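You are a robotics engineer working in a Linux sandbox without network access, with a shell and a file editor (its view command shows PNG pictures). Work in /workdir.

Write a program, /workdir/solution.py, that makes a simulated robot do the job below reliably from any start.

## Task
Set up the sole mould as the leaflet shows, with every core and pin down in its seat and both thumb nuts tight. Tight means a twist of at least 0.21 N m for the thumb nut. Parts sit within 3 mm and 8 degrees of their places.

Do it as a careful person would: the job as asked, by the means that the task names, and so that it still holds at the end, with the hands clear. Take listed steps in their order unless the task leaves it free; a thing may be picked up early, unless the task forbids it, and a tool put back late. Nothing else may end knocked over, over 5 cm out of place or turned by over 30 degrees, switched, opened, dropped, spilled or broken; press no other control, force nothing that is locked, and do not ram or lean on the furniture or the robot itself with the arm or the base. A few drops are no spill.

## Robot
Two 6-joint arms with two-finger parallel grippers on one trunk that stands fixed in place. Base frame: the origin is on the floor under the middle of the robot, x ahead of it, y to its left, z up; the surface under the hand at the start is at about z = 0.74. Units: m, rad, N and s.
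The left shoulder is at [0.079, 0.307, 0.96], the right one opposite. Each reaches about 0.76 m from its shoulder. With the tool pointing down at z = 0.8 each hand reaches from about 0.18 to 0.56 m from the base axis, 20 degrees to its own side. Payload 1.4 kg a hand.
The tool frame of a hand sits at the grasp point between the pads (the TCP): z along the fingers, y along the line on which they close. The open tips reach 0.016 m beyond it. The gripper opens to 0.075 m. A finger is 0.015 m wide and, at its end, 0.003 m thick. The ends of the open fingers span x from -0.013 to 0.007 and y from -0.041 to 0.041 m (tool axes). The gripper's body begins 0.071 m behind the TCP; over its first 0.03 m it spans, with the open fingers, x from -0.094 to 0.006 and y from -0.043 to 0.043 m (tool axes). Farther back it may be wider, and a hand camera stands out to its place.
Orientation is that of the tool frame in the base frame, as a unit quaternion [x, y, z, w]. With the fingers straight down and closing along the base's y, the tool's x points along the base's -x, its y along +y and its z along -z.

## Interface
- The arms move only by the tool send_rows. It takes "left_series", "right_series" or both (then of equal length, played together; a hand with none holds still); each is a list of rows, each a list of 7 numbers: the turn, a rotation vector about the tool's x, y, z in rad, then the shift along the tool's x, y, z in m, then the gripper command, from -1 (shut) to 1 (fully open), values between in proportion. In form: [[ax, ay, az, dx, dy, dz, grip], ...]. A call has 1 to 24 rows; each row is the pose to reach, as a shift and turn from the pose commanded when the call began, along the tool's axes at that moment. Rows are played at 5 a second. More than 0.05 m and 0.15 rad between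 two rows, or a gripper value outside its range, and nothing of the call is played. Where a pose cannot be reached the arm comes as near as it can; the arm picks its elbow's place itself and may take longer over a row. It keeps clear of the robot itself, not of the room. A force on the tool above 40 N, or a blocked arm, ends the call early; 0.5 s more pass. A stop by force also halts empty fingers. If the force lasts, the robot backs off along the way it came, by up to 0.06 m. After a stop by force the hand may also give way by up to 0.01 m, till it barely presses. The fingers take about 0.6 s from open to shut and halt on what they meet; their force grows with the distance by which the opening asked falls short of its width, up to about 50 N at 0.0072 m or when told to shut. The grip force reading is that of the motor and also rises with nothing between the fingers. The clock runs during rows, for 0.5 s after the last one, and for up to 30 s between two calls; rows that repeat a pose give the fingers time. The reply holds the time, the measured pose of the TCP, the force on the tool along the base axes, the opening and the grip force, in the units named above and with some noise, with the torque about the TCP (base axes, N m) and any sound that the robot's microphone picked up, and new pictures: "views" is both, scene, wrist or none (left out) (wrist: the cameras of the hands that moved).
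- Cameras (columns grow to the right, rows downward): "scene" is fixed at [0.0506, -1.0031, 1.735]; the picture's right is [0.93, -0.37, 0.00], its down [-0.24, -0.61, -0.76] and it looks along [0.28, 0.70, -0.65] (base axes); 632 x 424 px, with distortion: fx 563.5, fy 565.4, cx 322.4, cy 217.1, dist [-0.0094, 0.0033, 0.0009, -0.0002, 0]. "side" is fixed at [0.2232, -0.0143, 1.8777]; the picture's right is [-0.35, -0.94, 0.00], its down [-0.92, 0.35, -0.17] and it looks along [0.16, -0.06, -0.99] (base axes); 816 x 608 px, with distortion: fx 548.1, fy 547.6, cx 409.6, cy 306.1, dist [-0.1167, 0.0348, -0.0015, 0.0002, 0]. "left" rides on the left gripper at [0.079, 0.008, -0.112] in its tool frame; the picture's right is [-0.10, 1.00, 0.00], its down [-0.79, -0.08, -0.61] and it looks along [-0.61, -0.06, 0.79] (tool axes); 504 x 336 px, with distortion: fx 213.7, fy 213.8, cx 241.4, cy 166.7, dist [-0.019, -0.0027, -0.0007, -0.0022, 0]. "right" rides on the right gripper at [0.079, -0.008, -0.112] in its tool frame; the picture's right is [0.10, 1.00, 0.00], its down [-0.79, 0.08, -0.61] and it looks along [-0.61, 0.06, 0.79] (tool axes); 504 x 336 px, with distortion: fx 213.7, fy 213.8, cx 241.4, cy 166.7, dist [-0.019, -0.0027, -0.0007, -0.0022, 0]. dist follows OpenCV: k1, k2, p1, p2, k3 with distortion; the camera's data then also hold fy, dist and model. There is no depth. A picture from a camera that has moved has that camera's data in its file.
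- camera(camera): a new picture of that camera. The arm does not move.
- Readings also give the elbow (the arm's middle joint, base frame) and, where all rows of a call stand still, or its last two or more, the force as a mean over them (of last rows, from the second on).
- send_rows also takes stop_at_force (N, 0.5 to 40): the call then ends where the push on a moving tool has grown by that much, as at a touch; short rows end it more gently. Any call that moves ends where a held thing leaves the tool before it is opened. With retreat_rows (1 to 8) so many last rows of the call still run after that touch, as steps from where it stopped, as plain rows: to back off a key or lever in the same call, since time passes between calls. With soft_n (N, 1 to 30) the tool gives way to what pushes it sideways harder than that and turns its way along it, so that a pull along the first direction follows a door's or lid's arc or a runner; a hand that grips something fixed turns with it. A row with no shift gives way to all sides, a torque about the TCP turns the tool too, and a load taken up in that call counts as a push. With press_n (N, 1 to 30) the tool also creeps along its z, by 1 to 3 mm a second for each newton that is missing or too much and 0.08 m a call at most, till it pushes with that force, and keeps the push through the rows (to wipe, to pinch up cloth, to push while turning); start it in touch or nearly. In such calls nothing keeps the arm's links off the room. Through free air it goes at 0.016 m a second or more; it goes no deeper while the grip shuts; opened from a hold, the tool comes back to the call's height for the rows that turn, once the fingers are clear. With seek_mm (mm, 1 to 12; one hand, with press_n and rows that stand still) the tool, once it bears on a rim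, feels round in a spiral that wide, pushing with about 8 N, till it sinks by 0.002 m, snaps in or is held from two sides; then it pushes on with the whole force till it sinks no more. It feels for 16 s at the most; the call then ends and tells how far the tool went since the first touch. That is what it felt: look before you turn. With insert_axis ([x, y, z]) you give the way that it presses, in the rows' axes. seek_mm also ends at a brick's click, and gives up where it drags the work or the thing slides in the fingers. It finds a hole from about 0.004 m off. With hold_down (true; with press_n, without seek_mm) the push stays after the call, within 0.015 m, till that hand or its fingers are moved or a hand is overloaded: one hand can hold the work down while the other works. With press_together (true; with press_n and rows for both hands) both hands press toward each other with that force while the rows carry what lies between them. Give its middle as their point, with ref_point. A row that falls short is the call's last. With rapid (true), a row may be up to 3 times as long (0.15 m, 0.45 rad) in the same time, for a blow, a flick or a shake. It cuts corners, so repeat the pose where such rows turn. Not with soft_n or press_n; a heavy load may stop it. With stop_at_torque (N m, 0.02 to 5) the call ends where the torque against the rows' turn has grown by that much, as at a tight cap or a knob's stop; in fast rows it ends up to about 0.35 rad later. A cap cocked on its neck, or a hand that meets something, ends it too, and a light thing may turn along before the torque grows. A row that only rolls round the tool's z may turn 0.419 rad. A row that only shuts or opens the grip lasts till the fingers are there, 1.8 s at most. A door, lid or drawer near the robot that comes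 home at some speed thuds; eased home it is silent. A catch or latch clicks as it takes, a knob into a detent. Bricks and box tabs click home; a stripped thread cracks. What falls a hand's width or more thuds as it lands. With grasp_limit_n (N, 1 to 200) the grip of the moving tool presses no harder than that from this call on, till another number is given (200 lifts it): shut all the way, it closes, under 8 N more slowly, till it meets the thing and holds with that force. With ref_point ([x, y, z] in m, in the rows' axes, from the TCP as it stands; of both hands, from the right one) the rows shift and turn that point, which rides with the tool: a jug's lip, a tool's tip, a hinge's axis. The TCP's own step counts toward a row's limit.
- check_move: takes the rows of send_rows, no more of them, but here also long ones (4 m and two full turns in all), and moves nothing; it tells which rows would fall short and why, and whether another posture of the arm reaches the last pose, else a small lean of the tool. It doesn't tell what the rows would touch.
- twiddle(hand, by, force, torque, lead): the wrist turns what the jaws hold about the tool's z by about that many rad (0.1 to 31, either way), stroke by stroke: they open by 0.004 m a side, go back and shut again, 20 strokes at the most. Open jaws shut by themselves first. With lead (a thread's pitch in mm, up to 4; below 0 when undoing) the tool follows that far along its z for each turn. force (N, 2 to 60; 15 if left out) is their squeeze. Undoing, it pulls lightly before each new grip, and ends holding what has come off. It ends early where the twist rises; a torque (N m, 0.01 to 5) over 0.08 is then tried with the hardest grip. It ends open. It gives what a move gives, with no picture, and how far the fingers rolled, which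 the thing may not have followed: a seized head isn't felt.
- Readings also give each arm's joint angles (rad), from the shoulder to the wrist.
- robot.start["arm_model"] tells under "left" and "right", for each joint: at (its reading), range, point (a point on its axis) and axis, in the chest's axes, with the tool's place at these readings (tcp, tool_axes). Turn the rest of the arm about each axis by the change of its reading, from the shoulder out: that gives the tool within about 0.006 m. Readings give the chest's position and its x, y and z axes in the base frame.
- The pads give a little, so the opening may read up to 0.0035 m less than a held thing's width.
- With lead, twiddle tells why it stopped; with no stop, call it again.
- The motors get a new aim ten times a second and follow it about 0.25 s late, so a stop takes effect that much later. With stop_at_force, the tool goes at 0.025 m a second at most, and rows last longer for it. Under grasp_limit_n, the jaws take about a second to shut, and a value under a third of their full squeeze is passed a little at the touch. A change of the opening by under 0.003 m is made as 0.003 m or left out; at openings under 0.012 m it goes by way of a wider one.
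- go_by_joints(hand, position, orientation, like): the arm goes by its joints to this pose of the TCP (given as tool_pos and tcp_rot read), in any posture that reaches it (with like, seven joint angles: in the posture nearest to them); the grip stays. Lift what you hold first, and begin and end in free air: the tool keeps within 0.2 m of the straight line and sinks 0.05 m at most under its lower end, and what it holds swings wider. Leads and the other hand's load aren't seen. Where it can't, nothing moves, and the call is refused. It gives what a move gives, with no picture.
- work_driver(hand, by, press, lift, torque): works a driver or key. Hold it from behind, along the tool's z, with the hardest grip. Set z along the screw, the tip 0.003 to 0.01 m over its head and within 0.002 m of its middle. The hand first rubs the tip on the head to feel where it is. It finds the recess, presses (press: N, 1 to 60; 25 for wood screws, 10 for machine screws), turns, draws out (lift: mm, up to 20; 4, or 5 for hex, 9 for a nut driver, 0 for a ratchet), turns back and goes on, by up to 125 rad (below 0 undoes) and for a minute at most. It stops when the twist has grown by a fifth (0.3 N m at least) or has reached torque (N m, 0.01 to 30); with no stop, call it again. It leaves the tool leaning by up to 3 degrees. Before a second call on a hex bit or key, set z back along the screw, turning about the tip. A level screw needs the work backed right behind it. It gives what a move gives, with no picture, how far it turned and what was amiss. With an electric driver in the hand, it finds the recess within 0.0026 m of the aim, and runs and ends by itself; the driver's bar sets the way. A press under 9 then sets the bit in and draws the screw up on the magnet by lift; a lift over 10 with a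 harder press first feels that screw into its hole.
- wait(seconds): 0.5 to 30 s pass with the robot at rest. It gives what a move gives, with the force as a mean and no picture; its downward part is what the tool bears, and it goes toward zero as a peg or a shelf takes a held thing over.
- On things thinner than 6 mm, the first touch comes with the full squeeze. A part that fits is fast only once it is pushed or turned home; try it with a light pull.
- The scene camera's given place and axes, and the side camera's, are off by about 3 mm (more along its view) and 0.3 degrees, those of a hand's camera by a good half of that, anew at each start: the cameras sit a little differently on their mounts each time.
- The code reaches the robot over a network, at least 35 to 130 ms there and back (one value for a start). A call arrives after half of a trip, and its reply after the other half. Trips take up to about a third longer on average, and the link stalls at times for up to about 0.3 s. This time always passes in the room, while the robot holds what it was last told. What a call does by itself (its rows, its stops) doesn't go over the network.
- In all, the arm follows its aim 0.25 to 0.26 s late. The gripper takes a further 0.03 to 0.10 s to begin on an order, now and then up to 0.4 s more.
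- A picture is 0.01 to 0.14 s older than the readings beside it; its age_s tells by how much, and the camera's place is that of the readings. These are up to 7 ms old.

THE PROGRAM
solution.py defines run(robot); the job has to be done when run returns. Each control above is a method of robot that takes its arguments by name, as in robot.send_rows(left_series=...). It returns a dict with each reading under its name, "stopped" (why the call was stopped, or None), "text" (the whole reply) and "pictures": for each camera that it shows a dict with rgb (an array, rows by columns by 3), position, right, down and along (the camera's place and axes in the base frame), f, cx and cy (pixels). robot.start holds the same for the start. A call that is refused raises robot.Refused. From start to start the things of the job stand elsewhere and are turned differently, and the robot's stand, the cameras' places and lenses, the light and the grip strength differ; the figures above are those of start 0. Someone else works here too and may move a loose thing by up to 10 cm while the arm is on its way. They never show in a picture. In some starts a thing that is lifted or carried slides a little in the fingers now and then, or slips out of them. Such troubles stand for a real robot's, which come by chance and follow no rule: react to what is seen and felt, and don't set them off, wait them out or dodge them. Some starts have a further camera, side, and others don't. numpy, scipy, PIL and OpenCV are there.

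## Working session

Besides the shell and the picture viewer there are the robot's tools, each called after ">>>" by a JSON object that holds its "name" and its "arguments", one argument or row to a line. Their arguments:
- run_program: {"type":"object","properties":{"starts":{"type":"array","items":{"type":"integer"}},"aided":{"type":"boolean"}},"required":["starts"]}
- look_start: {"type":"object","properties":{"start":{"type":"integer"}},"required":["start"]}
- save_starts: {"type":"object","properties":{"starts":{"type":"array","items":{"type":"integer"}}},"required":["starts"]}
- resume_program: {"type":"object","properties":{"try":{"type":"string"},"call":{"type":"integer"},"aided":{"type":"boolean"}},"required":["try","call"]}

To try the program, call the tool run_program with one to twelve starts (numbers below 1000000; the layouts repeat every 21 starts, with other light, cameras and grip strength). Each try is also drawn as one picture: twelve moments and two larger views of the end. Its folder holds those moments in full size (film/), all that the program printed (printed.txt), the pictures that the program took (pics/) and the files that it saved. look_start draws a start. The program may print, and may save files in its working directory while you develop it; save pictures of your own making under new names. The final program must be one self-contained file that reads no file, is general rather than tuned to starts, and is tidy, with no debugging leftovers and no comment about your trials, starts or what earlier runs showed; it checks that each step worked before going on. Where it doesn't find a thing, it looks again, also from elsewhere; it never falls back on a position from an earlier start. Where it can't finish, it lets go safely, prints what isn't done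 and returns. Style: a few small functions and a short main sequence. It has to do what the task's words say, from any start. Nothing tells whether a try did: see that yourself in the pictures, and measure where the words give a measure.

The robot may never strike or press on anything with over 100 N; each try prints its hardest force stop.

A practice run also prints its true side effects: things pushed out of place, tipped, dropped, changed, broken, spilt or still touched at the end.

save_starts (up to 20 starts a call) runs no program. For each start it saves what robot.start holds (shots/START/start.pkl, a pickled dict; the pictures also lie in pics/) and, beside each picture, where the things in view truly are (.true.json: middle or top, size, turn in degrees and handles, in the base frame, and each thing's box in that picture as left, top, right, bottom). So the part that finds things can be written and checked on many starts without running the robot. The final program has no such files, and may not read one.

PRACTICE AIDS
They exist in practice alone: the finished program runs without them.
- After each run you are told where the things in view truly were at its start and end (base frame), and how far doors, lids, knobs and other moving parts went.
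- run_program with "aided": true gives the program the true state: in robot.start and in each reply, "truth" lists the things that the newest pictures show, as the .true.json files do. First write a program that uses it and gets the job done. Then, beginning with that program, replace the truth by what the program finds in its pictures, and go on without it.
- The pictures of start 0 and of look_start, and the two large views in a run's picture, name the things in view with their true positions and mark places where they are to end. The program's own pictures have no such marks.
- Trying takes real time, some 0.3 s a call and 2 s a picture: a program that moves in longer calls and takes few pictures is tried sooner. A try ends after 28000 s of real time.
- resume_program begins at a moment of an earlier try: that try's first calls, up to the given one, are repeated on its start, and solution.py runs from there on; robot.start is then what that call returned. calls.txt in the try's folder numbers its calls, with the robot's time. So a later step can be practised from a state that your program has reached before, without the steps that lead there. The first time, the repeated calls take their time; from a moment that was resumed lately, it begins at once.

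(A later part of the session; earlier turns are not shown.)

```bash
cd /workdir; cat src/world.py src/arm.py
```

```text
# ---------------------------------------------------------------- what lies where

PLANAR = np.eye(6)[:, [0, 1, 5]]
SCATTER = np.diag(np.repeat([0.0006, 0.002], 3) ** 2)
ARM_DOUBT = np.r_[7, 10, 10, [30] * 3, [12] * 12, 7, 7, 2, 6, 6, [0.7] * 3, [2] * 3, [1] * 6, [0.6] * 3, [2] * 3] / 1000


@dataclass(eq=False)
class Thing:
    """A part or its seat, placed relative to a parent: the plate, the rack, an arm, or None for the table."""
    name: str
    kind: Kind
    parent: object = None
    local: np.ndarray = None
    hole: object = None         # its seat in the rack
    slots: np.ndarray = None    # its unknowns in the filter
    handled: bool = False       # it has been lifted, so it may have fallen

    @property
    def known(self):
        return self.local is not None and getattr(self.parent, "known", True)

    @property
    def T(self):
        return self.local if self.parent is None else self.parent.T @ self.local

    @property
    def place(self):
        return self.T[:3, 3]


def list_seats(plate, rack):
    """The seats on the plate, in the leaflet's order."""
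    def seat(name, kind, x, y, sunk, racked=None):
        hole = racked and Thing(name, kind, rack, flat(*np.divide(racked, 1000), 0.006))
        return Thing(name, kind, plate, flat(x / 1000, y / 1000, PLATE_TOP - sunk), hole)

    def handed(kind, side):
        return kind if side > 0 else kind.mirrored()

    sides = (("left", -1), ("right", 1))
    return [
        *(seat(f"{name} heel core", HEEL, s * SOLE_X, -53.7, HEEL.depth) for name, s in sides),
        *(seat(f"{name} toe core", handed(TOE, s), s * SOLE_X, 53, TOE.depth) for name, s in sides),
        *(seat(f"{name} size stamp", STAMP, s * SOLE_X, -18.2, STAMP.depth, (20 * s, -62)) for name, s in sides),
        *(seat(f"{which} strap pin of the {name} sole", PIN, s * SOLE_X + 20 * k, 7.8, PIN.depth, (20 * k, 2 + 20 * s))
          for (name, s), (which, k) in product(sides, sides)),
        seat("sprue bush", BUSH, 0, -24.1, BUSH.depth, (0, 64)),
        *(seat(f"{name} ring", handed(RING, s), s * SOLE_X, 0, 0) for name, s in sides),
        *(seat(f"{name} thumb nut", NUT, s * SOLE_X, STUD_Y, NUT.depth - STUD_TOP) for name, s in sides)]


class World:
    """The things, and one Kalman filter over their places on the table and the errors of both arms."""

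    def __init__(self, robot):
        self.robot = robot
        self.plate, self.rack = Thing("plate", PLATE), Thing("pin rack", RACK)
        self.seats = list_seats(self.plate, self.rack)
        self.parts = [replace(seat.hole, hole=seat.hole) if seat.hole else Thing(seat.name, seat.kind) for seat in self.seats]
        self.things = [self.plate, self.rack, *self.parts]
        self.arms = [Arm(self, hand, np.arange(len(ARM_DOUBT)) + k * len(ARM_DOUBT)) for k, hand in enumerate(SIDE)]
        for k, thing in enumerate(self.things):
            thing.slots = 2 * len(ARM_DOUBT) + 3 * k + np.arange(3)
        self.P = np.diag(np.r_[ARM_DOUBT, ARM_DOUBT, np.zeros(3 * len(self.things))] ** 2)

    def blur(self, slots, keep, noise):
        self.P[slots] *= keep
        self.P[:, slots] *= keep
        self.P[np.ix_(slots, slots)] += noise

    def put(self, thing, T, doubt=0.005):
        """Notes that a thing lies free, about there."""
        thing.parent, thing.local = None, T
        self.blur(thing.slots, 0, np.diag([doubt, doubt, 0 if thing.kind.round else doubt * 5]) ** 2)

    def known(self):
        return [thing for thing in self.things if thing.known]

    def floor(self, point):
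        """The height of the plate, the rack or the table at a point."""
        for thing in (self.plate, self.rack):
            slab = thing.kind.layers[0]
            if thing.known and np.all(np.abs(apply(inv(thing.T), point)[:2]) < slab.outlines[0].max(0)):
                return TABLE + slab.top
        return TABLE

    def edges(self, view, thing, covers):
        """The edges of a thing and of what stands in it, without those that other things may hide."""
        found = []
        for member in self.known():
            if thing in (member, member.parent):
                others = [mask for other, mask in covers.items() if other not in (member, member.parent)]
                edges = view.edges(member.kind.layers, member.T, self.floor(member.place) * (member is not thing))
                found.append(view.outside(edges, np.max([0 * view.blocked, *others], 0)))
        return np.vstack(found)

    def covers(self, view):
        """For each thing the pixels that it covers, filled with the height up to which it may hide others."""
        return {thing: grown(view.cover(thing.kind.layers, thing.T), 2) * np.float32(apply(thing.T, thing.kind.rim)[:, 2].max() + 0.0035)
                for thing in self.known()}

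    def relation(self, arm, thing, scatter=1 / 16):
        """How the filter's unknowns move a thing as a hand sees it, and the spread of that motion."""
        tool, A = arm.model(arm.q, arm.play)
        H = np.zeros((6, len(self.P)))
        H[:, arm.slots], H[:, thing.slots] = -lever(thing.place - tool[:3, 3]) @ A, PLANAR
        rest = H[:, arm.slots[-6:]]
        return H, H @ self.P @ H.T + rest @ SCATTER @ rest.T * scatter

    def correct(self, dx):
        for arm in self.arms:
            arm.errors += dx[arm.slots]
        for thing in self.known():
            if thing.parent is None:
                thing.local = twist(PLANAR @ dx[thing.slots], thing.place) @ thing.local

    def learn(self, arm, thing, fit):
        """Takes in where a hand's camera has shown a thing."""
        info, dx = fit.info / 4, np.zeros(len(self.P))
        in_tool = inv(arm.T) @ twist(fit.motion, thing.place) @ thing.T
        surprise = fit.motion @ np.linalg.solve(np.eye(6) + info @ self.relation(arm, thing)[1], info) @ fit.motion
        if surprise > 30 and thing is self.plate:
            self.blur(arm.slots[-6:], 1, SCATTER * 9)
        elif surprise > 30:
            self.put(thing, thing.T)
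        note("learn", thing=thing.name, surprise=surprise, share=fit.share, length=fit.length, motion=fit.motion)  # dev
        for _ in range(2):
            H, S = self.relation(arm, thing)
            gain = self.P @ H.T @ np.linalg.solve(np.eye(6) + info @ S, info)
            step = gain @ (difference(arm.T @ in_tool, thing.T) + H @ dx) - dx
            self.correct(step)
            dx += step
        drop = gain @ H @ self.P
        self.P -= (drop + drop.T) / 2

    def sight(self, arm, view, thing, covers):
        """Looks for a thing where it should be, and learns from it. Tells whether it is there."""
        edges, S = self.edges(view, thing, covers), self.relation(arm, thing)[1]
        at, _, size = edge_pixels(view, edges)
        enough = np.clip(0.45 * size.sum(), 40, 200)
        if size @ (lookup(view.blocked, at) == 0) < enough:
            return False
        fit = fit_edges(view, edges, thing.place, 2 * np.linalg.cholesky(S))
        if fit.share < thing.kind.match or S[3, 3] > 0.01 ** 2:
            wider = np.linalg.cholesky(self.relation(arm, thing, 16)[1])
            fit = max(fit, search_edges(view, edges, thing.place, wider), key=lambda f: f.share ** 2 * f.length)
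        if fit.share < thing.kind.match or fit.length < 0.8 * enough:
            note("miss", thing=thing.name, share=fit.share, length=fit.length)  # dev
            return False
        self.learn(arm, thing, fit)
        view.T = arm.T @ arm.mount
        return True

    def look(self, arm):
        """Takes a picture with a hand and learns from it. Gives the view and the things that it confirms."""
        view = arm.picture()
        covers = self.covers(view)
        near = [thing for thing in self.known() if thing.parent is None and covers[thing].any()
                and np.linalg.norm(thing.place - view.T[:3, 3]) < 0.5]
        seen = [thing for thing in near if self.sight(arm, view, thing, covers)]
        note("look", hand=arm.hand, tool=arm.T, cam=view.T, opening=arm.opening, seen=[t.name for t in seen], held=arm.held and arm.held.name,  # dev
             things={t.name: t.T for t in self.known()}, q=arm.q, aim=arm.aim)  # dev
        return view, seen

    def heights(self, without=()):
        """How high the things stand over each cell of the table, with a margin round them."""
        top = np.full(GRID.shape[:2], TABLE, np.float32)
        for thing in set(self.known()) - set(without):
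            for layer in thing.kind.layers:
                rims = [apply(thing.T, lifted(line, layer.top)) for line in layer.outlines]
                cells = [np.int32((rim[:, :2] - GRID[0, 0]) / CELL * 8)[:, ::-1] for rim in rims]
                top = np.maximum(top, cv2.fillPoly(0 * top, cells, float(rims[0][:, 2].max()), shift=3))
        return grown(top, 1)

    def detect(self, view, thing, tilt, within):
        """Searches a whole picture for a thing that lies on the table. Gives the poses that match it."""
        members = [part for part in self.parts if part.parent is thing]
        heights, eye = self.heights([thing, *members]), view.T[:3, 3]
        layers = thing.kind.layers + [layer.shifted(part.local[:3, 3]) for part in members for layer in part.kind.layers]
        allowed = (heights < TABLE + 0.001) & (np.hypot(np.linalg.norm(GRID - eye[:2], axis=2), eye[2] - TABLE) < within)
        spread = np.diag([0.005, 0.005, 0.002 + tilt / 5, tilt, tilt, 0.15])
        found = matches(view, layers, likely_poses(view, layers, flat(z=TABLE), allowed), spread)
        note("detect", thing=thing.name, T=found[0][1], score=found[0][0])  # dev
        return [flat(*eye + (T[:3, 3] - eye) * (TABLE - eye[2]) / (T[2, 3] - eye[2]), yaw_of(T))
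                for score, T in found if score > thing.kind.match + 0.16 and height_at(heights, T[:3, 3]) < TABLE + 0.001]


def height_at(heights, points):
    return lookup(heights, ((points[..., :2] - GRID[0, 0]) / CELL)[..., ::-1], TABLE)


def matches(view, layers, poses, spread):
    """The poses, refined and scored, the best first. A part that is much out of sight scores less."""
    scored = []
    for T, fit in (refine(view, layers, T, spread) for T in poses):
        whole = edge_pixels(view, view.edges(layers, T))[2].sum()
        scored.append((fit.share * min(1.0, fit.length / whole / 0.6), T))
    return sorted(scored, key=lambda match: -match[0])


def may_be_twin(view, kind, T):
    """Tells whether the toe core at a pose could be that of the other foot."""
    poses, spread = [T @ flat(yaw=k * np.pi / 2) for k in range(4)], np.diag([0.003, 0.003, 0.002, 0.005, 0.005, 0.15])
    return matches(view, kind.mirrored().layers, poses, spread)[0][0] > matches(view, kind.layers, [T], spread)[0][0] - 0.08


# ---------------------------------------------------------------- moving an arm

STIFFNESS = np.array([80, 80, 80, 10, 10, 10.0])
BAND = np.array([8.5, 14, 19, 21, 18, 14]) / 1000     # how far friction makes a joint trail its aim
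BAND_PER_REACH = np.array([0, 0.04, 0, 0, 0, 0])
SAG = np.array([0, -4.5, -4, -1, 0, 0]) / 1000
BACKLASH = np.array([2, 0.5, 0.5, 1, 1.5, 1]) / 1000
KICK = np.array([2.15, 1.8, 2.0, 1.8, 1.65, 1.95])     # a short kick of so many bands just stirs a joint
KICK_GAIN = np.array([0.3, 0.5, 0.5, 0.25, 0.27, 0.33])
KICK_SCATTER = np.array([2.5, 5, 7, 3, 2, 1.5]) / 1000
WIDEST = 0.075


class Arm:
    """An arm: its readings, the model of their errors, and its moves."""

    def __init__(self, world, hand, slots):
        self.world, self.robot, self.hand, self.slots = world, world.robot, hand, slots
        self.base = LINKS[0] * [1, SIDE[hand], 1]
        self.errors = np.r_[np.zeros(22), -10, np.zeros(6), -3, -1.5, -0.7, -1.3, -2.5, -1.3, np.zeros(6)] / 1000
        self.held = self.grasp = self.origin = None
        self.jaws, self.squeeze, self.play = WIDEST, 200, np.zeros(6)
        start = self.robot.start
        self.q = self.aim = joints_from_reading(hand, start["arm_model"][hand]["at"])
        self.opening = start[hand + "_grip_width"]
        view = View(start["pictures"][hand])
        self.given_mount = inv(forward(hand, self.q)) @ view.T
        self.mount = true_mount(view, self.given_mount, self.opening)

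    def model(self, q, play=0):
        """The true pose of the tool at these readings, and how it depends on the errors: those of the joints,
        the stand and the tool, the play in the gears, and a rest that holds only near the present posture."""
        x = self.errors
        by_joint = np.hstack([np.eye(6), np.diag(np.sin(q)), np.diag(np.cos(q))])
        q = q + by_joint @ x[:18] + play * x[29:35]
        T = forward(self.hand, q)
        J = jacobian(self.hand, q, T[:3, 3])
        A = np.hstack([J @ by_joint, lever(T[:3, 3] - self.base)[:, :5], np.kron(np.eye(2), T[:3, :3]), J * play, np.eye(6)])
        return twist(np.r_[x[18:23], 0], self.base) @ twist(x[35:], T[:3, 3]) @ T @ pose(x[23:26], rot(x[26:29])), A

    @property
    def T(self):
        return self.model(self.q, self.play)[0]

    @property
    def place(self):
        return self.T[:3, 3]

    def solve(self, T):
        """The readings at which the tool truly has this pose."""
        q = inverse(self.hand, T)
        for _ in range(3):
            q = inverse(self.hand, forward(self.hand, q) @ inv(self.model(q)[0]) @ T)
        return q

    def solve_near(self, T):
        """Like solve, but draws the pose toward the arm's base until it is within reach."""
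        inward = (self.base - T[:3, 3]) * [1, 1, 0]
        for share in np.arange(0, 0.3, 0.002):
            q = self.solve(pose(inward * share) @ T)
            if q[2] > Q_MIN[2] + 0.02:
                break
        return np.clip(q, Q_MIN, Q_MAX)

    def band(self, q):
        return BAND + BAND_PER_REACH * np.linalg.norm(forward(self.hand, q)[:2, 3] - self.base[:2])

    def take_reading(self, q):
        keep = np.exp(-np.linalg.norm(q - self.q) / 0.7)
        self.errors[35:] *= keep
        self.world.blur(self.slots[35:], keep, SCATTER * (1 - keep ** 2))
        self.q, self.play = q, np.clip((self.aim - self.rest(q)) / self.band(q), -1, 1)

    def take_reply(self, reply):
        self.take_reading(read_joints(self.hand, reply))
        self.opening = reply[self.hand + "_grip_width"]
        slack = jacobian(self.hand, self.q, self.place) * BACKLASH / 2
        self.world.blur(self.slots[35:], 1, slack @ slack.T)
        note("state", hand=self.hand, q=self.q, aim=self.aim, tool=self.T, rest=self.rest(self.q), held=self.held and self.held.name, opening=self.opening)  # dev

    def picture(self):
        view = View(self.robot.camera(camera=self.hand)["pictures"][self.hand])
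        self.take_reading(inverse(self.hand, view.T @ inv(self.given_mount)))
        view.T = self.T @ self.mount
        view.blocked = hand_mask(view, self.T, self.opening)
        return view

    def rest(self, q, push=0.0):
        """The aim at which the joints just bear the load at q, and push the tool down with some force."""
        tool = forward(self.hand, q)
        torque = -jacobian(self.hand, q, tool[:3, 3])[2] * push
        if self.held:
            torque += jacobian(self.hand, q, (tool @ self.held.local)[:3, 3])[2] * self.held.kind.mass * 9.81
        return q + SAG + torque / STIFFNESS

    def anchor(self):
        """Aims at where the arm stands, so that the commanded pose is known again."""
        self.aim = np.clip(self.q, Q_MIN, Q_MAX)
        T = forward(self.hand, self.aim)
        self.take_reply(self.robot.go_by_joints(hand=self.hand, position=T[:3, 3].tolist(),
                                                orientation=Rotation.from_matrix(T[:3, :3]).as_quat().tolist()))

    def send(self, aims):
        """Plays joint aims, one a row. Tells why the arm was stopped, if it was."""
        aims = np.clip(aims, Q_MIN - 0.02, Q_MAX)
        note("send", hand=self.hand, aims=aims, q=self.q)  # dev
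        for first in range(0, len(aims), 24):
            back = inv(forward(self.hand, self.aim))
            steps = [back @ forward(self.hand, q) for q in aims[first:first + 24]]
            rows = [[*rotvec(D[:3, :3]).tolist(), *D[:3, 3].tolist(), min(2 * float(self.jaws) / WIDEST - 1, 1)] for D in steps]
            reply = self.robot.send_rows(**{self.hand + "_series": rows}, rapid=True, grasp_limit_n=self.squeeze)
            self.aim = aims[first:first + 24][-1]
            self.take_reply(reply)
            if reply["stopped"] or "out of reach" in reply["text"]:
                for arm in self.world.arms:
                    arm.anchor()
                if self.held and "left the tool" in reply["text"]:
                    raise Slip("it slipped out of the fingers")
                return reply["stopped"] or "out of reach"
        return None

    def follow(self, path, push=0.0):
        """Goes through joint angles, with the aim ahead by what friction and load take.
        Friction alone can look like an obstacle, so only a second stop counts."""
        for _ in range(2):
            aims, way, last = [], np.zeros(6), self.q
            for q in path:
                way, last = np.clip(way + (q - last) / 0.005, -1, 1), q
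                aims.append(self.rest(q, push) + way * self.band(q))
            stop = self.send(aims + aims[-1:])
            if not stop:
                return
            path = path[np.argmin(np.linalg.norm(np.array(path) - self.q, axis=1)):]
            if np.abs(path[-1] - self.q).max() < 0.025:
                return
        raise Trouble(stop)

    def swing(self, goal):
        """Goes by the joints, without dipping under the lower end of the way."""
        ends = [forward(self.hand, q)[:3, 3] for q in (self.q, goal)]
        rows = max(np.abs(goal - self.q).max() / 0.16, np.linalg.norm(ends[1] - ends[0]) / 0.028)
        path = [self.q + (goal - self.q) * share for share in eased(rows)]
        for q in path:
            place = forward(self.hand, q)[:3, 3]
            q[1] += max(0, min(ends[0][2], ends[1][2]) - place[2]) / min(jacobian(self.hand, q, place)[2, 1], -0.2)
        self.follow(path)

    def glide(self, T, step=0.012, push=0.0):
        """Takes the tool to a pose along a straight line."""
        start = self.T
        motion = difference(T, start)
        rows = max(np.linalg.norm(motion[:3]) / step, np.linalg.norm(motion[3:]) / 0.15)
        self.follow([self.solve_near(twist(motion * share, start[:3, 3]) @ start) for share in eased(rows)], push)

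    def nudge(self, dq, extra):
        """Moves joints by less than their friction band, with a short kick."""
        rest, band = self.rest(self.q), np.sign(dq) * self.band(self.q)
        self.send([rest - 0.8 * band, rest + KICK * band + dq / KICK_GAIN + extra, rest - 0.8 * band, rest + dq / 2])

    def wiggle(self, T, push):
        """Presses toward a pose, with the joints rocking so that they don't stick."""
        q = self.solve(T)
        aim = self.rest(q, push) + np.clip((q - self.q) / 0.005, -1, 1) * self.band(q)
        rock = [BAND * [1, 0, 1, 1, 1, 1] * np.cos(k * np.pi / 2 + np.array([0, 0, 1.5, 1.5, 0, 1])) for k in range(8)]
        self.send([*(aim + np.array(rock)), aim])

    def set_jaws(self, opening, squeeze=200):
        self.jaws, self.squeeze = opening, squeeze
        self.send([self.rest(self.q)] * 4)


def eased(rows):
    """Shares of a way that starts and ends gently."""
    count = int(rows) + 3
    return 0.5 - 0.5 * np.cos(np.pi * np.arange(1, count + 1) / count)
```

```bash
cd /workdir; cat src/plan.py
```

```text
# ---------------------------------------------------------------- choosing grips and viewpoints

PAD = np.array([0.0005, 0, 0.008])
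LEANS = np.r_[1:40:3, 40:47:1.5] * DEG
TURNS = np.arange(0, 360, 15) * DEG
CARRY = TABLE + 0.1
HOVER = 0.005


@dataclass
class Carry:
    """A way to move a part: the arm, its grip, the pose of the tool on the part, and the seat that the part ends in."""
    cost: float = np.inf
    arm: Arm = None
    grip: tuple = None
    hold: np.ndarray = None
    goal: Thing = None


def grip_frame(kind, grip):
    return flat(*grip[:2], (kind.tips + kind.layers[0].top) / 2, grip[2])


def hold_pose(kind, grip, lean, deep=1.0, up=UP):
    """The pose of the tool on a part, given which of the part's directions points up."""
    frame, R = grip_frame(kind, grip), tool_turn(0, lean)
    x, _, z = up @ frame[:3, :3]
    under = (frame[2, 3] - kind.tips) * deep + (FINGER[1:5] @ R[2]).min()
    return frame @ pose(R=rot([0, np.arctan2(x, z), 0])) @ pose([-R[0] @ PAD, 0, -under], R)


@lru_cache
def hand_points(opening):
    """Points on the fingers, the gripper's body and the camera, in the tool frame."""
    finger = np.vstack([np.linspace(a, b, 8) for a, b in zip(FINGER, np.roll(FINGER, -1, 0))]) + [0, opening / 2, 0]
    body = list(product(np.linspace(-0.094, 0.006, 8), np.linspace(0, 0.047, 5), [-0.07]))
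    camera = list(product([0.06, 0.08, 0.109], np.linspace(0, 0.032, 5), [-0.086, -0.11, -0.135]))
    half = np.vstack([finger, body, camera])
    return np.vstack([half, half * [1, -1, 1]])


def is_clear(tool, heights, opening):
    points = apply(tool, hand_points(opening))
    return np.all(points[:, 2] > height_at(heights, points) + 0.001)


def strain(arm, tool, heights, opening, lift=0.0):
    """How awkward it is to reach a tool pose and to lift from there; infinite where the hand would touch something."""
    if leeway(inverse(arm.hand, pose((arm.base - tool[:3, 3]) * 0.04) @ tool)) < -0.02 or not is_clear(tool, heights, opening):
        return np.inf
    room = leeway(arm.solve(pose(UP * lift) @ tool))
    return 0.05 / (room + 0.02) ** 2 if room > 0.02 else np.inf


def setting_strain(arm, goal, hold, heights, width):
    return strain(arm, goal.T @ hold, heights, width + 0.01, min(goal.kind.depth, 0.02) + HOVER)


def open_width(grip):
    return min(grip[3] + 0.018, WIDEST)


def turned(seat, turn):
    return replace(seat, local=seat.local @ flat(yaw=turn))


def carries(arm, start, goal, heights, lean, deep):
    """The ways for an arm to take a part from a pose to a seat with the fingers at one lean."""
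    kind, takes = goal.kind, []
    for grip in kind.grips:
        hold = hold_pose(kind, grip, lean, deep, start[2, :3])
        cost = strain(arm, start @ hold, heights, open_width(grip)) if abs((start @ hold)[2, 1]) < 0.25 else np.inf
        if cost < 3:
            takes.append((cost / 2 + ((abs(lean) + 0.2) / 0.6) ** 2 + 10 * (1 - deep), grip, hold))
    for rank, (cost, grip, hold) in enumerate(sorted(takes, key=lambda take: take[0])):
        for turn in TURNS if kind.round and rank < 2 else [0]:
            end, dislike = turned(goal, turn), (3 if kind is STAMP else 0.05) * (turn != 0)
            yield Carry(cost + dislike + setting_strain(arm, end, hold, heights, grip[3]), arm, grip, hold, end)


def best_carry(world, start, goal, heights):
    """The least awkward way to take a part from a pose to a seat with one grip, which is shallow only if it has to be."""
    best, leans = Carry(), LEANS if start[2, 2] > 0.7 else np.r_[LEANS, -LEANS]
    for deep in (1.0, 0.65, 0.3):
        if best.cost > 8:
            ways = [way for arm, lean in product(world.arms, leans) for way in carries(arm, start, goal, heights, lean, deep)]
            best = min([best, *ways], key=lambda way: way.cost)
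    return best


def clear_spot(world, heights):
    """A free place on the table in front of the plate, where both arms reach."""
    room = cv2.distanceTransform(np.uint8(heights < TABLE + 0.001), cv2.DIST_L2, 5) * CELL
    wish = [world.plate.place[0] - 0.225, 0]
    cost = np.linalg.norm(GRID - wish, axis=2) - 3 * np.minimum(room, 0.085)
    return GRID[np.unravel_index(np.argmin(cost), cost.shape)]


def stops(world, part, heights, stance, yaws):
    """Seats where a part may be left in a stance, to be taken up with another grip."""
    if part.hole and stance == 0:
        return [turned(part.hole, yaw) for yaw in yaws]
    spot = flat(*clear_spot(world, heights), TABLE, yaw_of(world.plate.T))
    return [Thing(part.name, part.kind, None, spot @ flat(yaw=yaw) @ part.kind.stances[stance]) for yaw in yaws]


def plan_carry(world, part, seat):
    """The next carry that brings a part toward its seat; one that has fallen over is first turned back."""
    heights, stance = world.heights([part]), stance_of(part.T)
    yaws = [[0] if part.kind.round else TURNS[[0, 2, -2, 4, -4]], TURNS[::3], [0] if part.kind.round else TURNS[::3]]
    goals = stops(world, part, heights, stance - 1, yaws[stance - 1]) if stance else [seat]

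    def onward(start):
        return min((best_carry(world, start, goal, heights) for goal in goals), key=lambda way: way.cost)

    best = onward(part.T)
    for stop in stops(world, part, heights, stance, yaws[stance]) if best.cost > 4 + 4 * stance else []:
        first = best_carry(world, part.T, stop, heights)
        cost = 0.3 * first.cost + onward(stop.T).cost + 1 if first.arm else np.inf
        if cost < best.cost:
            best = replace(first, cost=cost)
    return best


def viewpoints(arm, point, distance):
    """Joint angles from which a hand's camera sees a point, the steepest views first."""
    found, aim = [], arm.mount[:3, :3] @ [0, -0.15, 1]
    for heading, lean in product(np.arange(-150, 151, 15) * DEG, np.arange(-35, 30, 7) * DEG):
        R = tool_turn(heading, lean)
        tool = pose(point - R @ (aim * distance + arm.mount[:3, 3]), R)
        tool[2, 3] = max(tool[2, 3], CARRY)
        q = inverse(arm.hand, tool)
        if leeway(q) > 0.12 and tool[0, 3] > 0.28 and tool[1, 3] * SIDE[arm.hand] > -0.15:
            found.append(((R @ aim)[2] + 0.05 * abs(q[5]), q))
    return [q for _, q in sorted(found, key=lambda view: view[0])]
```

```bash
cd /workdir; cat src/job.py
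```

```text
# ---------------------------------------------------------------- finding things

def rise(arm, height=CARRY):
    if arm.place[2] < height - 0.015:
        arm.glide(pose(UP * (height - arm.place[2])) @ arm.T)


def park(arm):
    home = inverse(arm.hand, pose([0.3, 0.42 * SIDE[arm.hand], TABLE + 0.19], tool_turn(0, 0)))
    if np.abs(arm.q - home).max() > 0.1:
        rise(arm)
        arm.swing(home)


def travel(world, arm, q):
    """Takes an arm to a posture above the things, with the other arm out of its way."""
    for other in world.arms:
        if other is not arm:
            park(other)
    rise(arm)
    arm.swing(q)


def hover_over(world, arm, tool, height=CARRY):
    travel(world, arm, arm.solve_near(pose(UP * (height - tool[2, 3])) @ tool))


def recognise(world, arm, view, things):
    """Searches a hand's picture for the things whose place isn't known."""
    for thing in things:
        if thing.local is None:
            A = arm.model(arm.q)[1][3:5]
            tilt = np.sqrt(np.max(A @ world.P[np.ix_(arm.slots, arm.slots)] @ A.T))
            for T in world.detect(view, thing, tilt, 0.45):
                world.put(thing, T, 0.01)
                if not (thing.kind.twin and may_be_twin(view, thing.kind, T)) and world.sight(arm, view, thing, world.covers(view)):
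                    break
                thing.local = None


def survey(world, arm, point, things, choice=0):
    """Looks at a point on the table from above, and searches the picture for things. Gives the view."""
    views = viewpoints(arm, np.r_[point[:2], TABLE], 0.3)
    if not views:
        return None
    arm.jaws = WIDEST
    travel(world, arm, views[choice * 7 % len(views)])
    view, _ = world.look(arm)
    recognise(world, arm, view, things)
    return view


def nearer_arm(world, place):
    return min(world.arms, key=lambda arm: np.linalg.norm(arm.base[:2] - place[:2]))


def heading_to(arm, place):
    return np.arctan2(*(place - arm.base)[1::-1])


def locate(world, thing):
    """Finds a thing anew: where a fixed camera suggests, else by looking over the whole table."""
    thing.parent = thing.local = None
    for choice in range(2):
        for name in set(world.robot.start["pictures"]) - set(SIDE):
            view = View(world.robot.camera(camera=name)["pictures"][name])
            for T in world.detect(view, thing, 0.005, np.inf)[:1]:
                survey(world, nearer_arm(world, T[:3, 3]), T[:3, 3], [thing], choice)
            if thing.known:
                return
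        for point in np.array(list(product([0.62, 0.4], [0.28, 0, -0.36]))):
            survey(world, nearer_arm(world, point), point, [thing], choice)
            if thing.known:
                return
    raise Trouble("it is nowhere to be seen")


def calibrate(world, arm):
    """Looks at the plate from several sides, to learn the errors of an arm."""
    side, count = SIDE[arm.hand], 0
    for x, y, z, heading, lean in [(-10, 3, 15, -20, 0), (-6, 3, 10, 75, -15), (-2, 2, 9, -20, 35), (-8, 5, 10, -120, -10)]:
        place = world.plate.place + np.array([x, y * side, z]) / 100 + UP * PLATE_TOP
        travel(world, arm, arm.solve_near(pose(place, tool_turn(heading * side * DEG, lean * DEG))))
        count += world.plate in world.look(arm)[1]
    if count < 2:
        raise Trouble(f"the {arm.hand} hand doesn't see the plate")


def get_bearings(world):
    for arm in world.arms:
        arm.anchor()
    locate(world, world.plate)
    for arm in world.arms[::-1]:
        calibrate(world, arm)
        survey(world, arm, [0.55, 0.33 * SIDE[arm.hand]], world.things)


# ---------------------------------------------------------------- taking and setting down

def best_step(J, error):
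    """The joint steps that leave the least error, given how unsure a step of each joint is."""
    options = []
    for chosen in map(np.array, product((0, 1), repeat=6)):
        A = J * chosen
        dq = np.linalg.solve(A.T @ A + np.eye(6) / 0.1 ** 2, A.T @ error)
        options.append((np.sum((error - A @ dq) ** 2) + np.sum((A * KICK_SCATTER) ** 2) / 2 + 9e9 * (not chosen.any()), dq))
    return min(options, key=lambda option: option[0])[1]


def trim(arm, measure, weights, tries=12):
    """Nudges an arm until the weighted error that measure gives is within one, or at least not far from that."""
    extra = np.zeros((2, 6))
    for left in range(tries, -1, -1):
        point, error = measure()
        note("trim", error=error, weighted=weights @ error)  # dev
        if np.abs(weights @ error).max() < max(1, 3 - left / 2):
            return
        dq = best_step(weights @ jacobian(arm.hand, arm.q, point), weights @ error)
        dq = np.clip(dq, np.minimum(Q_MIN - arm.q, 0), np.maximum(Q_MAX - arm.q, 0))
        before, way = arm.q, (np.int32(dq > 0), np.arange(6))
        if np.abs(dq).max() > 0.03:
            dq *= min(1, 0.15 / np.abs(dq).max())
            arm.follow([before + dq * share for share in eased(0)])
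        else:
            arm.nudge(dq, extra[way] * (dq != 0))
            note("nudge", dq=dq, got=arm.q - before, extra=extra[way] * (dq != 0), hand=arm.hand, q=before, held=arm.held and arm.held.name)  # dev
            extra[way] += np.clip((dq - (arm.q - before)) / KICK_GAIN / 2, -0.01, 0.01) * (dq != 0)
    arm.anchor()
    raise Trouble("the hand can't be lined up")


def confirm(world, arm, part):
    """Makes sure with a hand's camera that a part still lies where it did."""
    carrier = part.parent or part
    view, seen = world.look(arm)
    if carrier not in seen:
        carrier.local = None
        recognise(world, arm, view, [carrier])
        raise Trouble("it is not where it was")


def take(world, part, carry):
    """Grips a part and lifts it."""
    arm = carry.arm
    arm.jaws, tool = open_width(carry.grip), part.T @ carry.hold
    hover_over(world, arm, tool)
    for height in (0.028, 0):
        confirm(world, arm, part)
        arm.glide(pose(UP * height) @ part.T @ carry.hold)

    def measure():
        confirm(world, arm, part)
        return arm.place, difference(part.T @ carry.hold, arm.T)

    axes = np.array([np.cross(tool[:3, 1], UP), tool[:3, 1], UP])
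    trim(arm, measure, np.kron(np.eye(2), axes) / np.array([[0.0025, 0.0025, 0.002, 0.025, 0.03, 0.04]]).T, 10)
    arm.set_jaws(0)
    if abs(arm.opening - carry.grip[3]) > 0.005:
        arm.set_jaws(open_width(carry.grip))
        raise Trouble("the jaws didn't close on it")
    world.look(arm)
    arm.held, arm.origin, arm.grasp = part, replace(part), inv(arm.T) @ part.T
    arm.grasp[1, 3] -= (arm.grasp @ grip_frame(part.kind, carry.grip))[1, 3]
    if part.parent is world.rack:
        world.put(world.rack, world.rack.T, 0.003)
    part.parent, part.local, part.handled = arm, arm.grasp, True
    note("took", thing=part.name, local=part.local)  # dev
    arm.glide(pose(UP * 0.025) @ arm.T, 0.004)
    check_hold(world, arm)
    rise(arm, CARRY + 0.01)


def check_hold(world, arm, slides=()):
    """Looks at the things round a hand, and at how its part sits in the fingers. Tells whether it sits as it did."""
    part = arm.held
    view, _ = world.look(arm)
    if arm.opening < 0.004:
        raise Slip("it slipped out of the fingers")
    before = arm.T @ arm.grasp
    T, share = settle(view, part.kind, before, world.floor(part.place), slides)
    slid = bool(slides) and before[2, 3] - T[2, 3] > 0.002
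    note("inhand", thing=part.name, share=share, by=difference(T, before))  # dev
    if share > 0.35 and (slid or not part.kind.round):
        part.local = inv(arm.T) @ T
        if slid:
            arm.grasp = part.local
            note("slid", thing=part.name, near=0, far=share, by=difference(T, before))  # dev
    return share > 0.5 and not slid


def bring(world, arm, goal):
    """Carries the held part to above its goal, keeping it on this side of the plate's far edge."""
    part, plate = arm.held, world.plate.T
    rise(arm, CARRY + 0.01)
    beyond = apply(inv(plate) @ part.T, part.kind.rim)[:, 1].max() - 0.125
    if beyond > 0:
        arm.glide(pose(-plate[:3, 1] * beyond) @ arm.T, 0.02)
    hover_over(world, arm, goal.T @ inv(part.local), CARRY + 0.01)


def let_go(arm):
    arm.held = None
    arm.set_jaws(arm.opening + 0.012)
    rise(arm)


def lay_down(world, arm, goal):
    """Sets the held part on the table."""
    part = arm.held
    check_hold(world, arm, SLIDES)
    arm.glide(pose(UP * 0.012) @ goal.T @ inv(part.local))
    arm.glide(pose(UP * -0.003) @ goal.T @ inv(part.local), 0.004)
    world.put(part, twist(PLANAR @ PLANAR.T @ difference(part.T, goal.T), goal.place) @ goal.T)
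    let_go(arm)


# ---------------------------------------------------------------- seating a part

SLIDES = (-0.003, -0.006, -0.009)


def lead_error(part, seat, height=0.0):
    """The leading point of a held part, and how it has to move to stand so high over its seat."""
    lead = pose(part.kind.lead)
    now = part.T @ lead
    return now[:3, 3], difference(pose(UP * height) @ seat.T @ lead, now)


def gap(T, seat):
    """How far a part at a pose stands above its seat, where it does most."""
    return (apply(T, seat.kind.rim) - apply(seat.T, seat.kind.rim))[:, 2].max()


def sits_in(world, view, seat):
    """Tells whether a picture shows a part down in a seat."""
    T, share = settle(view, seat.kind, seat.T, world.floor(seat.place) + 0.002, (0.004, 0.008, 0.012))
    note("sits", thing=seat.name, share=share, gap=gap(T, seat))  # dev
    return share > 0.42 and gap(T, seat) < 0.0025


def enter(world, arm, seat):
    """Lines the held part up over its seat and lowers it by the shoulder alone, so that no other joint can jump."""
    part, depth = arm.held, seat.kind.depth
    arc = jacobian(arm.hand, arm.solve(seat.T @ inv(part.local)), apply(seat.T, part.kind.lead + UP * depth))[:3, 1]
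    shear = np.eye(6)
    shear[:2, 2] = -arc[:2] / arc[2]

    def measure():
        check_hold(world, arm)
        point, error = lead_error(part, seat, depth)
        return point, error + np.r_[arc / arc[2] * HOVER, 0, 0, 0]

    arm.glide(pose(arc / arc[2] * HOVER + UP * depth) @ seat.T @ inv(part.local))
    yaw = 0.1 if part.kind.round else 0.008 if depth > 0.02 else 0.02
    trim(arm, measure, shear / np.array([[0.0006, 0.0006, 0.0035, 0.025, 0.025, yaw]]).T, 15)
    fall = lead_error(part, seat, depth - 0.007)[1][2]
    arm.follow([arm.q + np.eye(6)[1] * fall / arc[2] * share for share in eased(2)], 0.5)


def press_home(world, arm, seat):
    """Works the held part down into its seat. Tells whether it got there."""
    part = arm.held
    note("lowered", thing=part.name, error=lead_error(part, seat)[1])  # dev
    for push in (2, 5, 8):
        arm.wiggle(pose(UP * lead_error(part, seat)[1][2]) @ arm.T, push)
        check_hold(world, arm)
        error = lead_error(part, seat)[1]
        note("pushed", thing=part.name, error=error, gap=gap(part.T, seat))  # dev
        if gap(part.T, seat) < 0.0025 and np.linalg.norm(error[:2]) < 0.003:
            return True
        if gap(part.T, seat) > seat.kind.depth - 0.002:
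            break
    return False


def insert(world, arm, seat):
    """Puts the held part down in its seat and lets go."""
    part = arm.held
    for _ in range(3):
        if not check_hold(world, arm, SLIDES) and part.kind.mass > 0.25:
            raise Trouble("it has shifted in the fingers")
        enter(world, arm, seat)
        if press_home(world, arm, seat):
            part.parent, part.local = seat.parent, seat.local
            let_go(arm)
            if not sits_in(world, world.look(arm)[0], seat):
                part.parent = part.local = None
                raise Trouble("it doesn't sit in its seat")
            return
        arm.glide(pose(UP * 0.03) @ arm.T, 0.006)
    raise Trouble("it doesn't go into its seat")


def deliver(world, arm, goal):
    bring(world, arm, goal)
    (lay_down if goal.parent is None else insert)(world, arm, goal)


def flat_hands(arm, part, heights, length, opening, tip):
    """Ways to lay a hand on its side, with the lower fingertip at a place by a part, and to draw it back.
    Gives by how much the arm falls short, the pose of the tool on the part and the way that it points, the best first."""
    ways = []
    for lean, side, turn in product(np.arange(50, 71, 4) * DEG, (1, -1), (0, 15 * DEG)):
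        heading = heading_to(arm, part.place) - side * turn
        R, away = tool_turn(heading, lean) @ rot(UP * side * np.pi / 2), rot(UP * heading)[:, 0]
        radius = ((apply(part.T, part.kind.rim) - part.place) @ away).max()
        lower = np.array([PAD[0], (opening / 2 + 0.002) * np.sign(-R[2, 1]), 0.015])
        tool = pose(part.place + tip(away, radius) - R @ lower, R)
        if all(is_clear(pose(UP * 0.002 - away * length * k) @ tool, heights, opening) for k in (0, 0.5, 1)):
            short = np.linalg.norm(arm.model(arm.solve_near(tool))[0][:3, 3] - tool[:3, 3])
            ways.append((lean + 100 * short - 0.1 * side * SIDE[arm.hand], short, inv(part.T) @ tool, away))
    return min(ways, key=lambda way: way[0], default=[np.inf] * 4)[1:]


def drag(world, part):
    """Draws a part that no grip reaches nearer: hooked by its far edge, or else pinched by its near rim."""
    arm, heights = nearer_arm(world, part.place), world.heights([part])
    length, top = np.linalg.norm((part.place - arm.base)[:2]) - 0.6, part.kind.layers[0].top
    arm.jaws = 0
    short, hold, away = flat_hands(arm, part, heights, length, 0, lambda away, radius: away * (radius + 0.009) + UP * (top - 0.004))
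    pinch = short > 0.005 and part.kind is NUT or FORCE_PINCH
    if pinch:
        arm.jaws, length = 0.022, 0.04
        short, hold, away = flat_hands(arm, part, heights, length, arm.jaws, lambda away, radius: away * (0.05 - radius))
        short, hold = short - 0.045, inv(part.T) @ pose(-away * 0.056) @ part.T @ hold
    if short > 0.005 or length < 0.03:
        raise Trouble("no grip reaches it")
    note("drag", lean=np.arccos(-hold[2, 2]) / DEG, short=short, pinch=pinch)  # dev

    def move(ahead, up, push=0.0):
        arm.glide(pose(away * ahead + UP * up) @ part.T @ hold, 0.008, push)
        note("hook", error=difference(pose(away * ahead + UP * up) @ part.T @ hold, arm.T), elbow=arm.q[2])  # dev
        arm.picture()  # dev

    hover_over(world, arm, part.T @ hold)
    confirm(world, arm, part)
    move(0, 0.025)
    world.look(arm)
    move(0, 0.01)
    move(0, -0.002, 1.5)
    if pinch:
        move(0.012, -0.002, 1)
        arm.set_jaws(0, 8)
        arm.picture()  # dev
        move(-length, 0.002)
        arm.set_jaws(0.022)
        move(-length - 0.015, 0.002)
    else:
        move(-length, -0.002, 1.5 + 15 * part.kind.mass)
    place, part.local = part.place - away * length, None
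    rise(arm)
    survey(world, arm, place, [part])


# ---------------------------------------------------------------- turning the nuts

PITCH = 0.00125
SWEEP = 92 * DEG
NUT_DOWN = PLATE_TOP + RING_TOP
TWIST, TIGHT = 0.55, 0.35   # N m: what the wrist tries, and what the nut has to withstand of it


def withstands_twist(arm):
    """Twists the nut between the jaws in small steps, and tells whether it no longer gives."""
    twists = []
    for _ in range(6):
        before = arm.q[5]
        arm.send([arm.rest(arm.q) + np.eye(6)[5] * (BAND + TWIST / STIFFNESS)] * 3)
        note("twist", turned=arm.q[5] - before, lag=arm.aim - arm.q)  # dev
        twists.append(TWIST - (arm.q[5] - before) * STIFFNESS[5])
        if twists[-1] < TIGHT / 2:
            return False
    return np.mean(twists[1:]) > TIGHT


def tighten(world, nut):
    """Spins a nut down its stud, stroke by stroke with a light grip, and then twists it tight."""
    arm = nearer_arm(world, nut.place)
    outward, down = heading_to(arm, nut.place), replace(nut, local=flat(*nut.local[:2, 3], NUT_DOWN))

    def tool(turn):
        return pose(down.place - UP * 0.001) @ hold_pose(NUT, (0, 0, outward + turn), 13 * DEG)

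    def stroke(end, push=0.0):
        start = np.angle(complex(arm.T[1, 1], -arm.T[0, 1]) * np.exp(-1j * outward))
        arm.follow([arm.solve_near(tool(start + (end - start) * share)) for share in eased(abs(end - start) / 0.26)], push)

    def measure():
        world.look(arm)
        return arm.place, difference(tool(SWEEP), arm.T)

    arm.jaws = 0.043
    hover_over(world, arm, tool(SWEEP))
    for height in (0.03, 0):
        world.look(arm)
        arm.glide(pose(UP * height) @ tool(SWEEP))
    for _ in range(20):
        trim(arm, measure, np.diag(1 / np.array([0.003, 0.003, 0.002, 0.04, 0.04, 0.3])), 7)
        tight = False
        with suppress(Slip):
            arm.set_jaws(0)
            if arm.opening < 0.02:
                nut.parent = nut.local = None
                let_go(arm)
                raise Trouble("it has come off its stud")
            tight = withstands_twist(arm)
            if not tight:
                arm.set_jaws(0, 12)
                stroke(-SWEEP, 1)
        note("stroke", torque=(arm.aim - arm.q - BAND)[5] * STIFFNESS[5], opening=arm.opening)  # dev
        arm.set_jaws(0.043)
        nut.local = flat(*nut.local[:2, 3], max(nut.local[2, 3] - PITCH * SWEEP / np.pi, NUT_DOWN))
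        if tight:
            break
        stroke(SWEEP)
    rise(arm)
    if not (tight and sits_in(world, world.look(arm)[0], down)):
        raise Trouble("it doesn't get tight")


# ---------------------------------------------------------------- the job

def recover(world, part, seat):
    """Finds a part whose place isn't known; it may have fallen into its seat or back into the rack."""
    for spot in filter(None, (part.hole, seat)) if part.handled else ():
        for choice in range(2):
            view = survey(world, nearer_arm(world, spot.place), spot.place, [part], choice)
            if view and not part.known and sits_in(world, view, spot):
                part.parent, part.local = spot.parent, spot.local
            if part.known:
                return
    locate(world, part)


def advance(world, part, seat):
    """Takes a part one step toward its seat."""
    if part.parent in world.arms:
        return deliver(world, part.parent, part.parent.origin)
    if not part.known:
        return locate(world, part.parent) if part.parent else recover(world, part, seat)
    carry = plan_carry(world, part, seat)
    if not carry.arm:
        return drag(world, part)
    note("plan", thing=part.name, hand=carry.arm.hand, grip=carry.grip, hold=carry.hold, cost=carry.cost, final=carry.goal.parent is world.plate)  # dev
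    take(world, part, carry)
    deliver(world, carry.arm, carry.goal)


def fill(world, seat):
    """Brings a part to a seat, and begins anew where a step goes amiss."""
    loose = [part for part in world.parts if part.kind is seat.kind and part.parent is not world.plate]
    part, why = min(loose, key=lambda part: part.place[0] if part.known else np.inf), "it can't be brought within reach"
    for _ in range(14):
        try:
            if part.parent is not world.plate:
                advance(world, part, seat)
            if part.parent is world.plate:
                return tighten(world, part) if part.kind is NUT else None
        except (Trouble, world.robot.Refused) as trouble:
            note("trouble", thing=part.name, text=str(trouble))  # dev
            why = trouble
            if isinstance(trouble, Slip) and part.parent in world.arms:
                arm, place = part.parent, part.place
                arm.held = part.parent = part.local = None
                with suppress(Trouble, world.robot.Refused):
                    survey(world, arm, place, [part])
    raise Trouble(why)


def clear_away(world):
    """Puts back what a hand still holds and takes both hands out of the way."""
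    for arm in world.arms:
        with suppress(Trouble, world.robot.Refused):
            if arm.held:
                deliver(world, arm, arm.origin)
        with suppress(Trouble, world.robot.Refused):
            if arm.held:
                deliver(world, arm, Thing("", None, None, flat(*clear_spot(world, world.heights()), TABLE, yaw_of(arm.held.T))))
        with suppress(Trouble, world.robot.Refused):
            park(arm)


def run(robot):
    robot = logged(robot)  # dev
    world = World(robot)
    to_do = list(world.seats)
    try:
        get_bearings(world)
        while to_do:
            fill(world, to_do[0])
            to_do.pop(0)
        print("The mould is set up.")
    except (Trouble, robot.Refused) as trouble:
        print(f"Stopped at the {to_do[0].name}: {trouble}. Not done: {', '.join(seat.name for seat in to_do)}.")
    clear_away(world)
```

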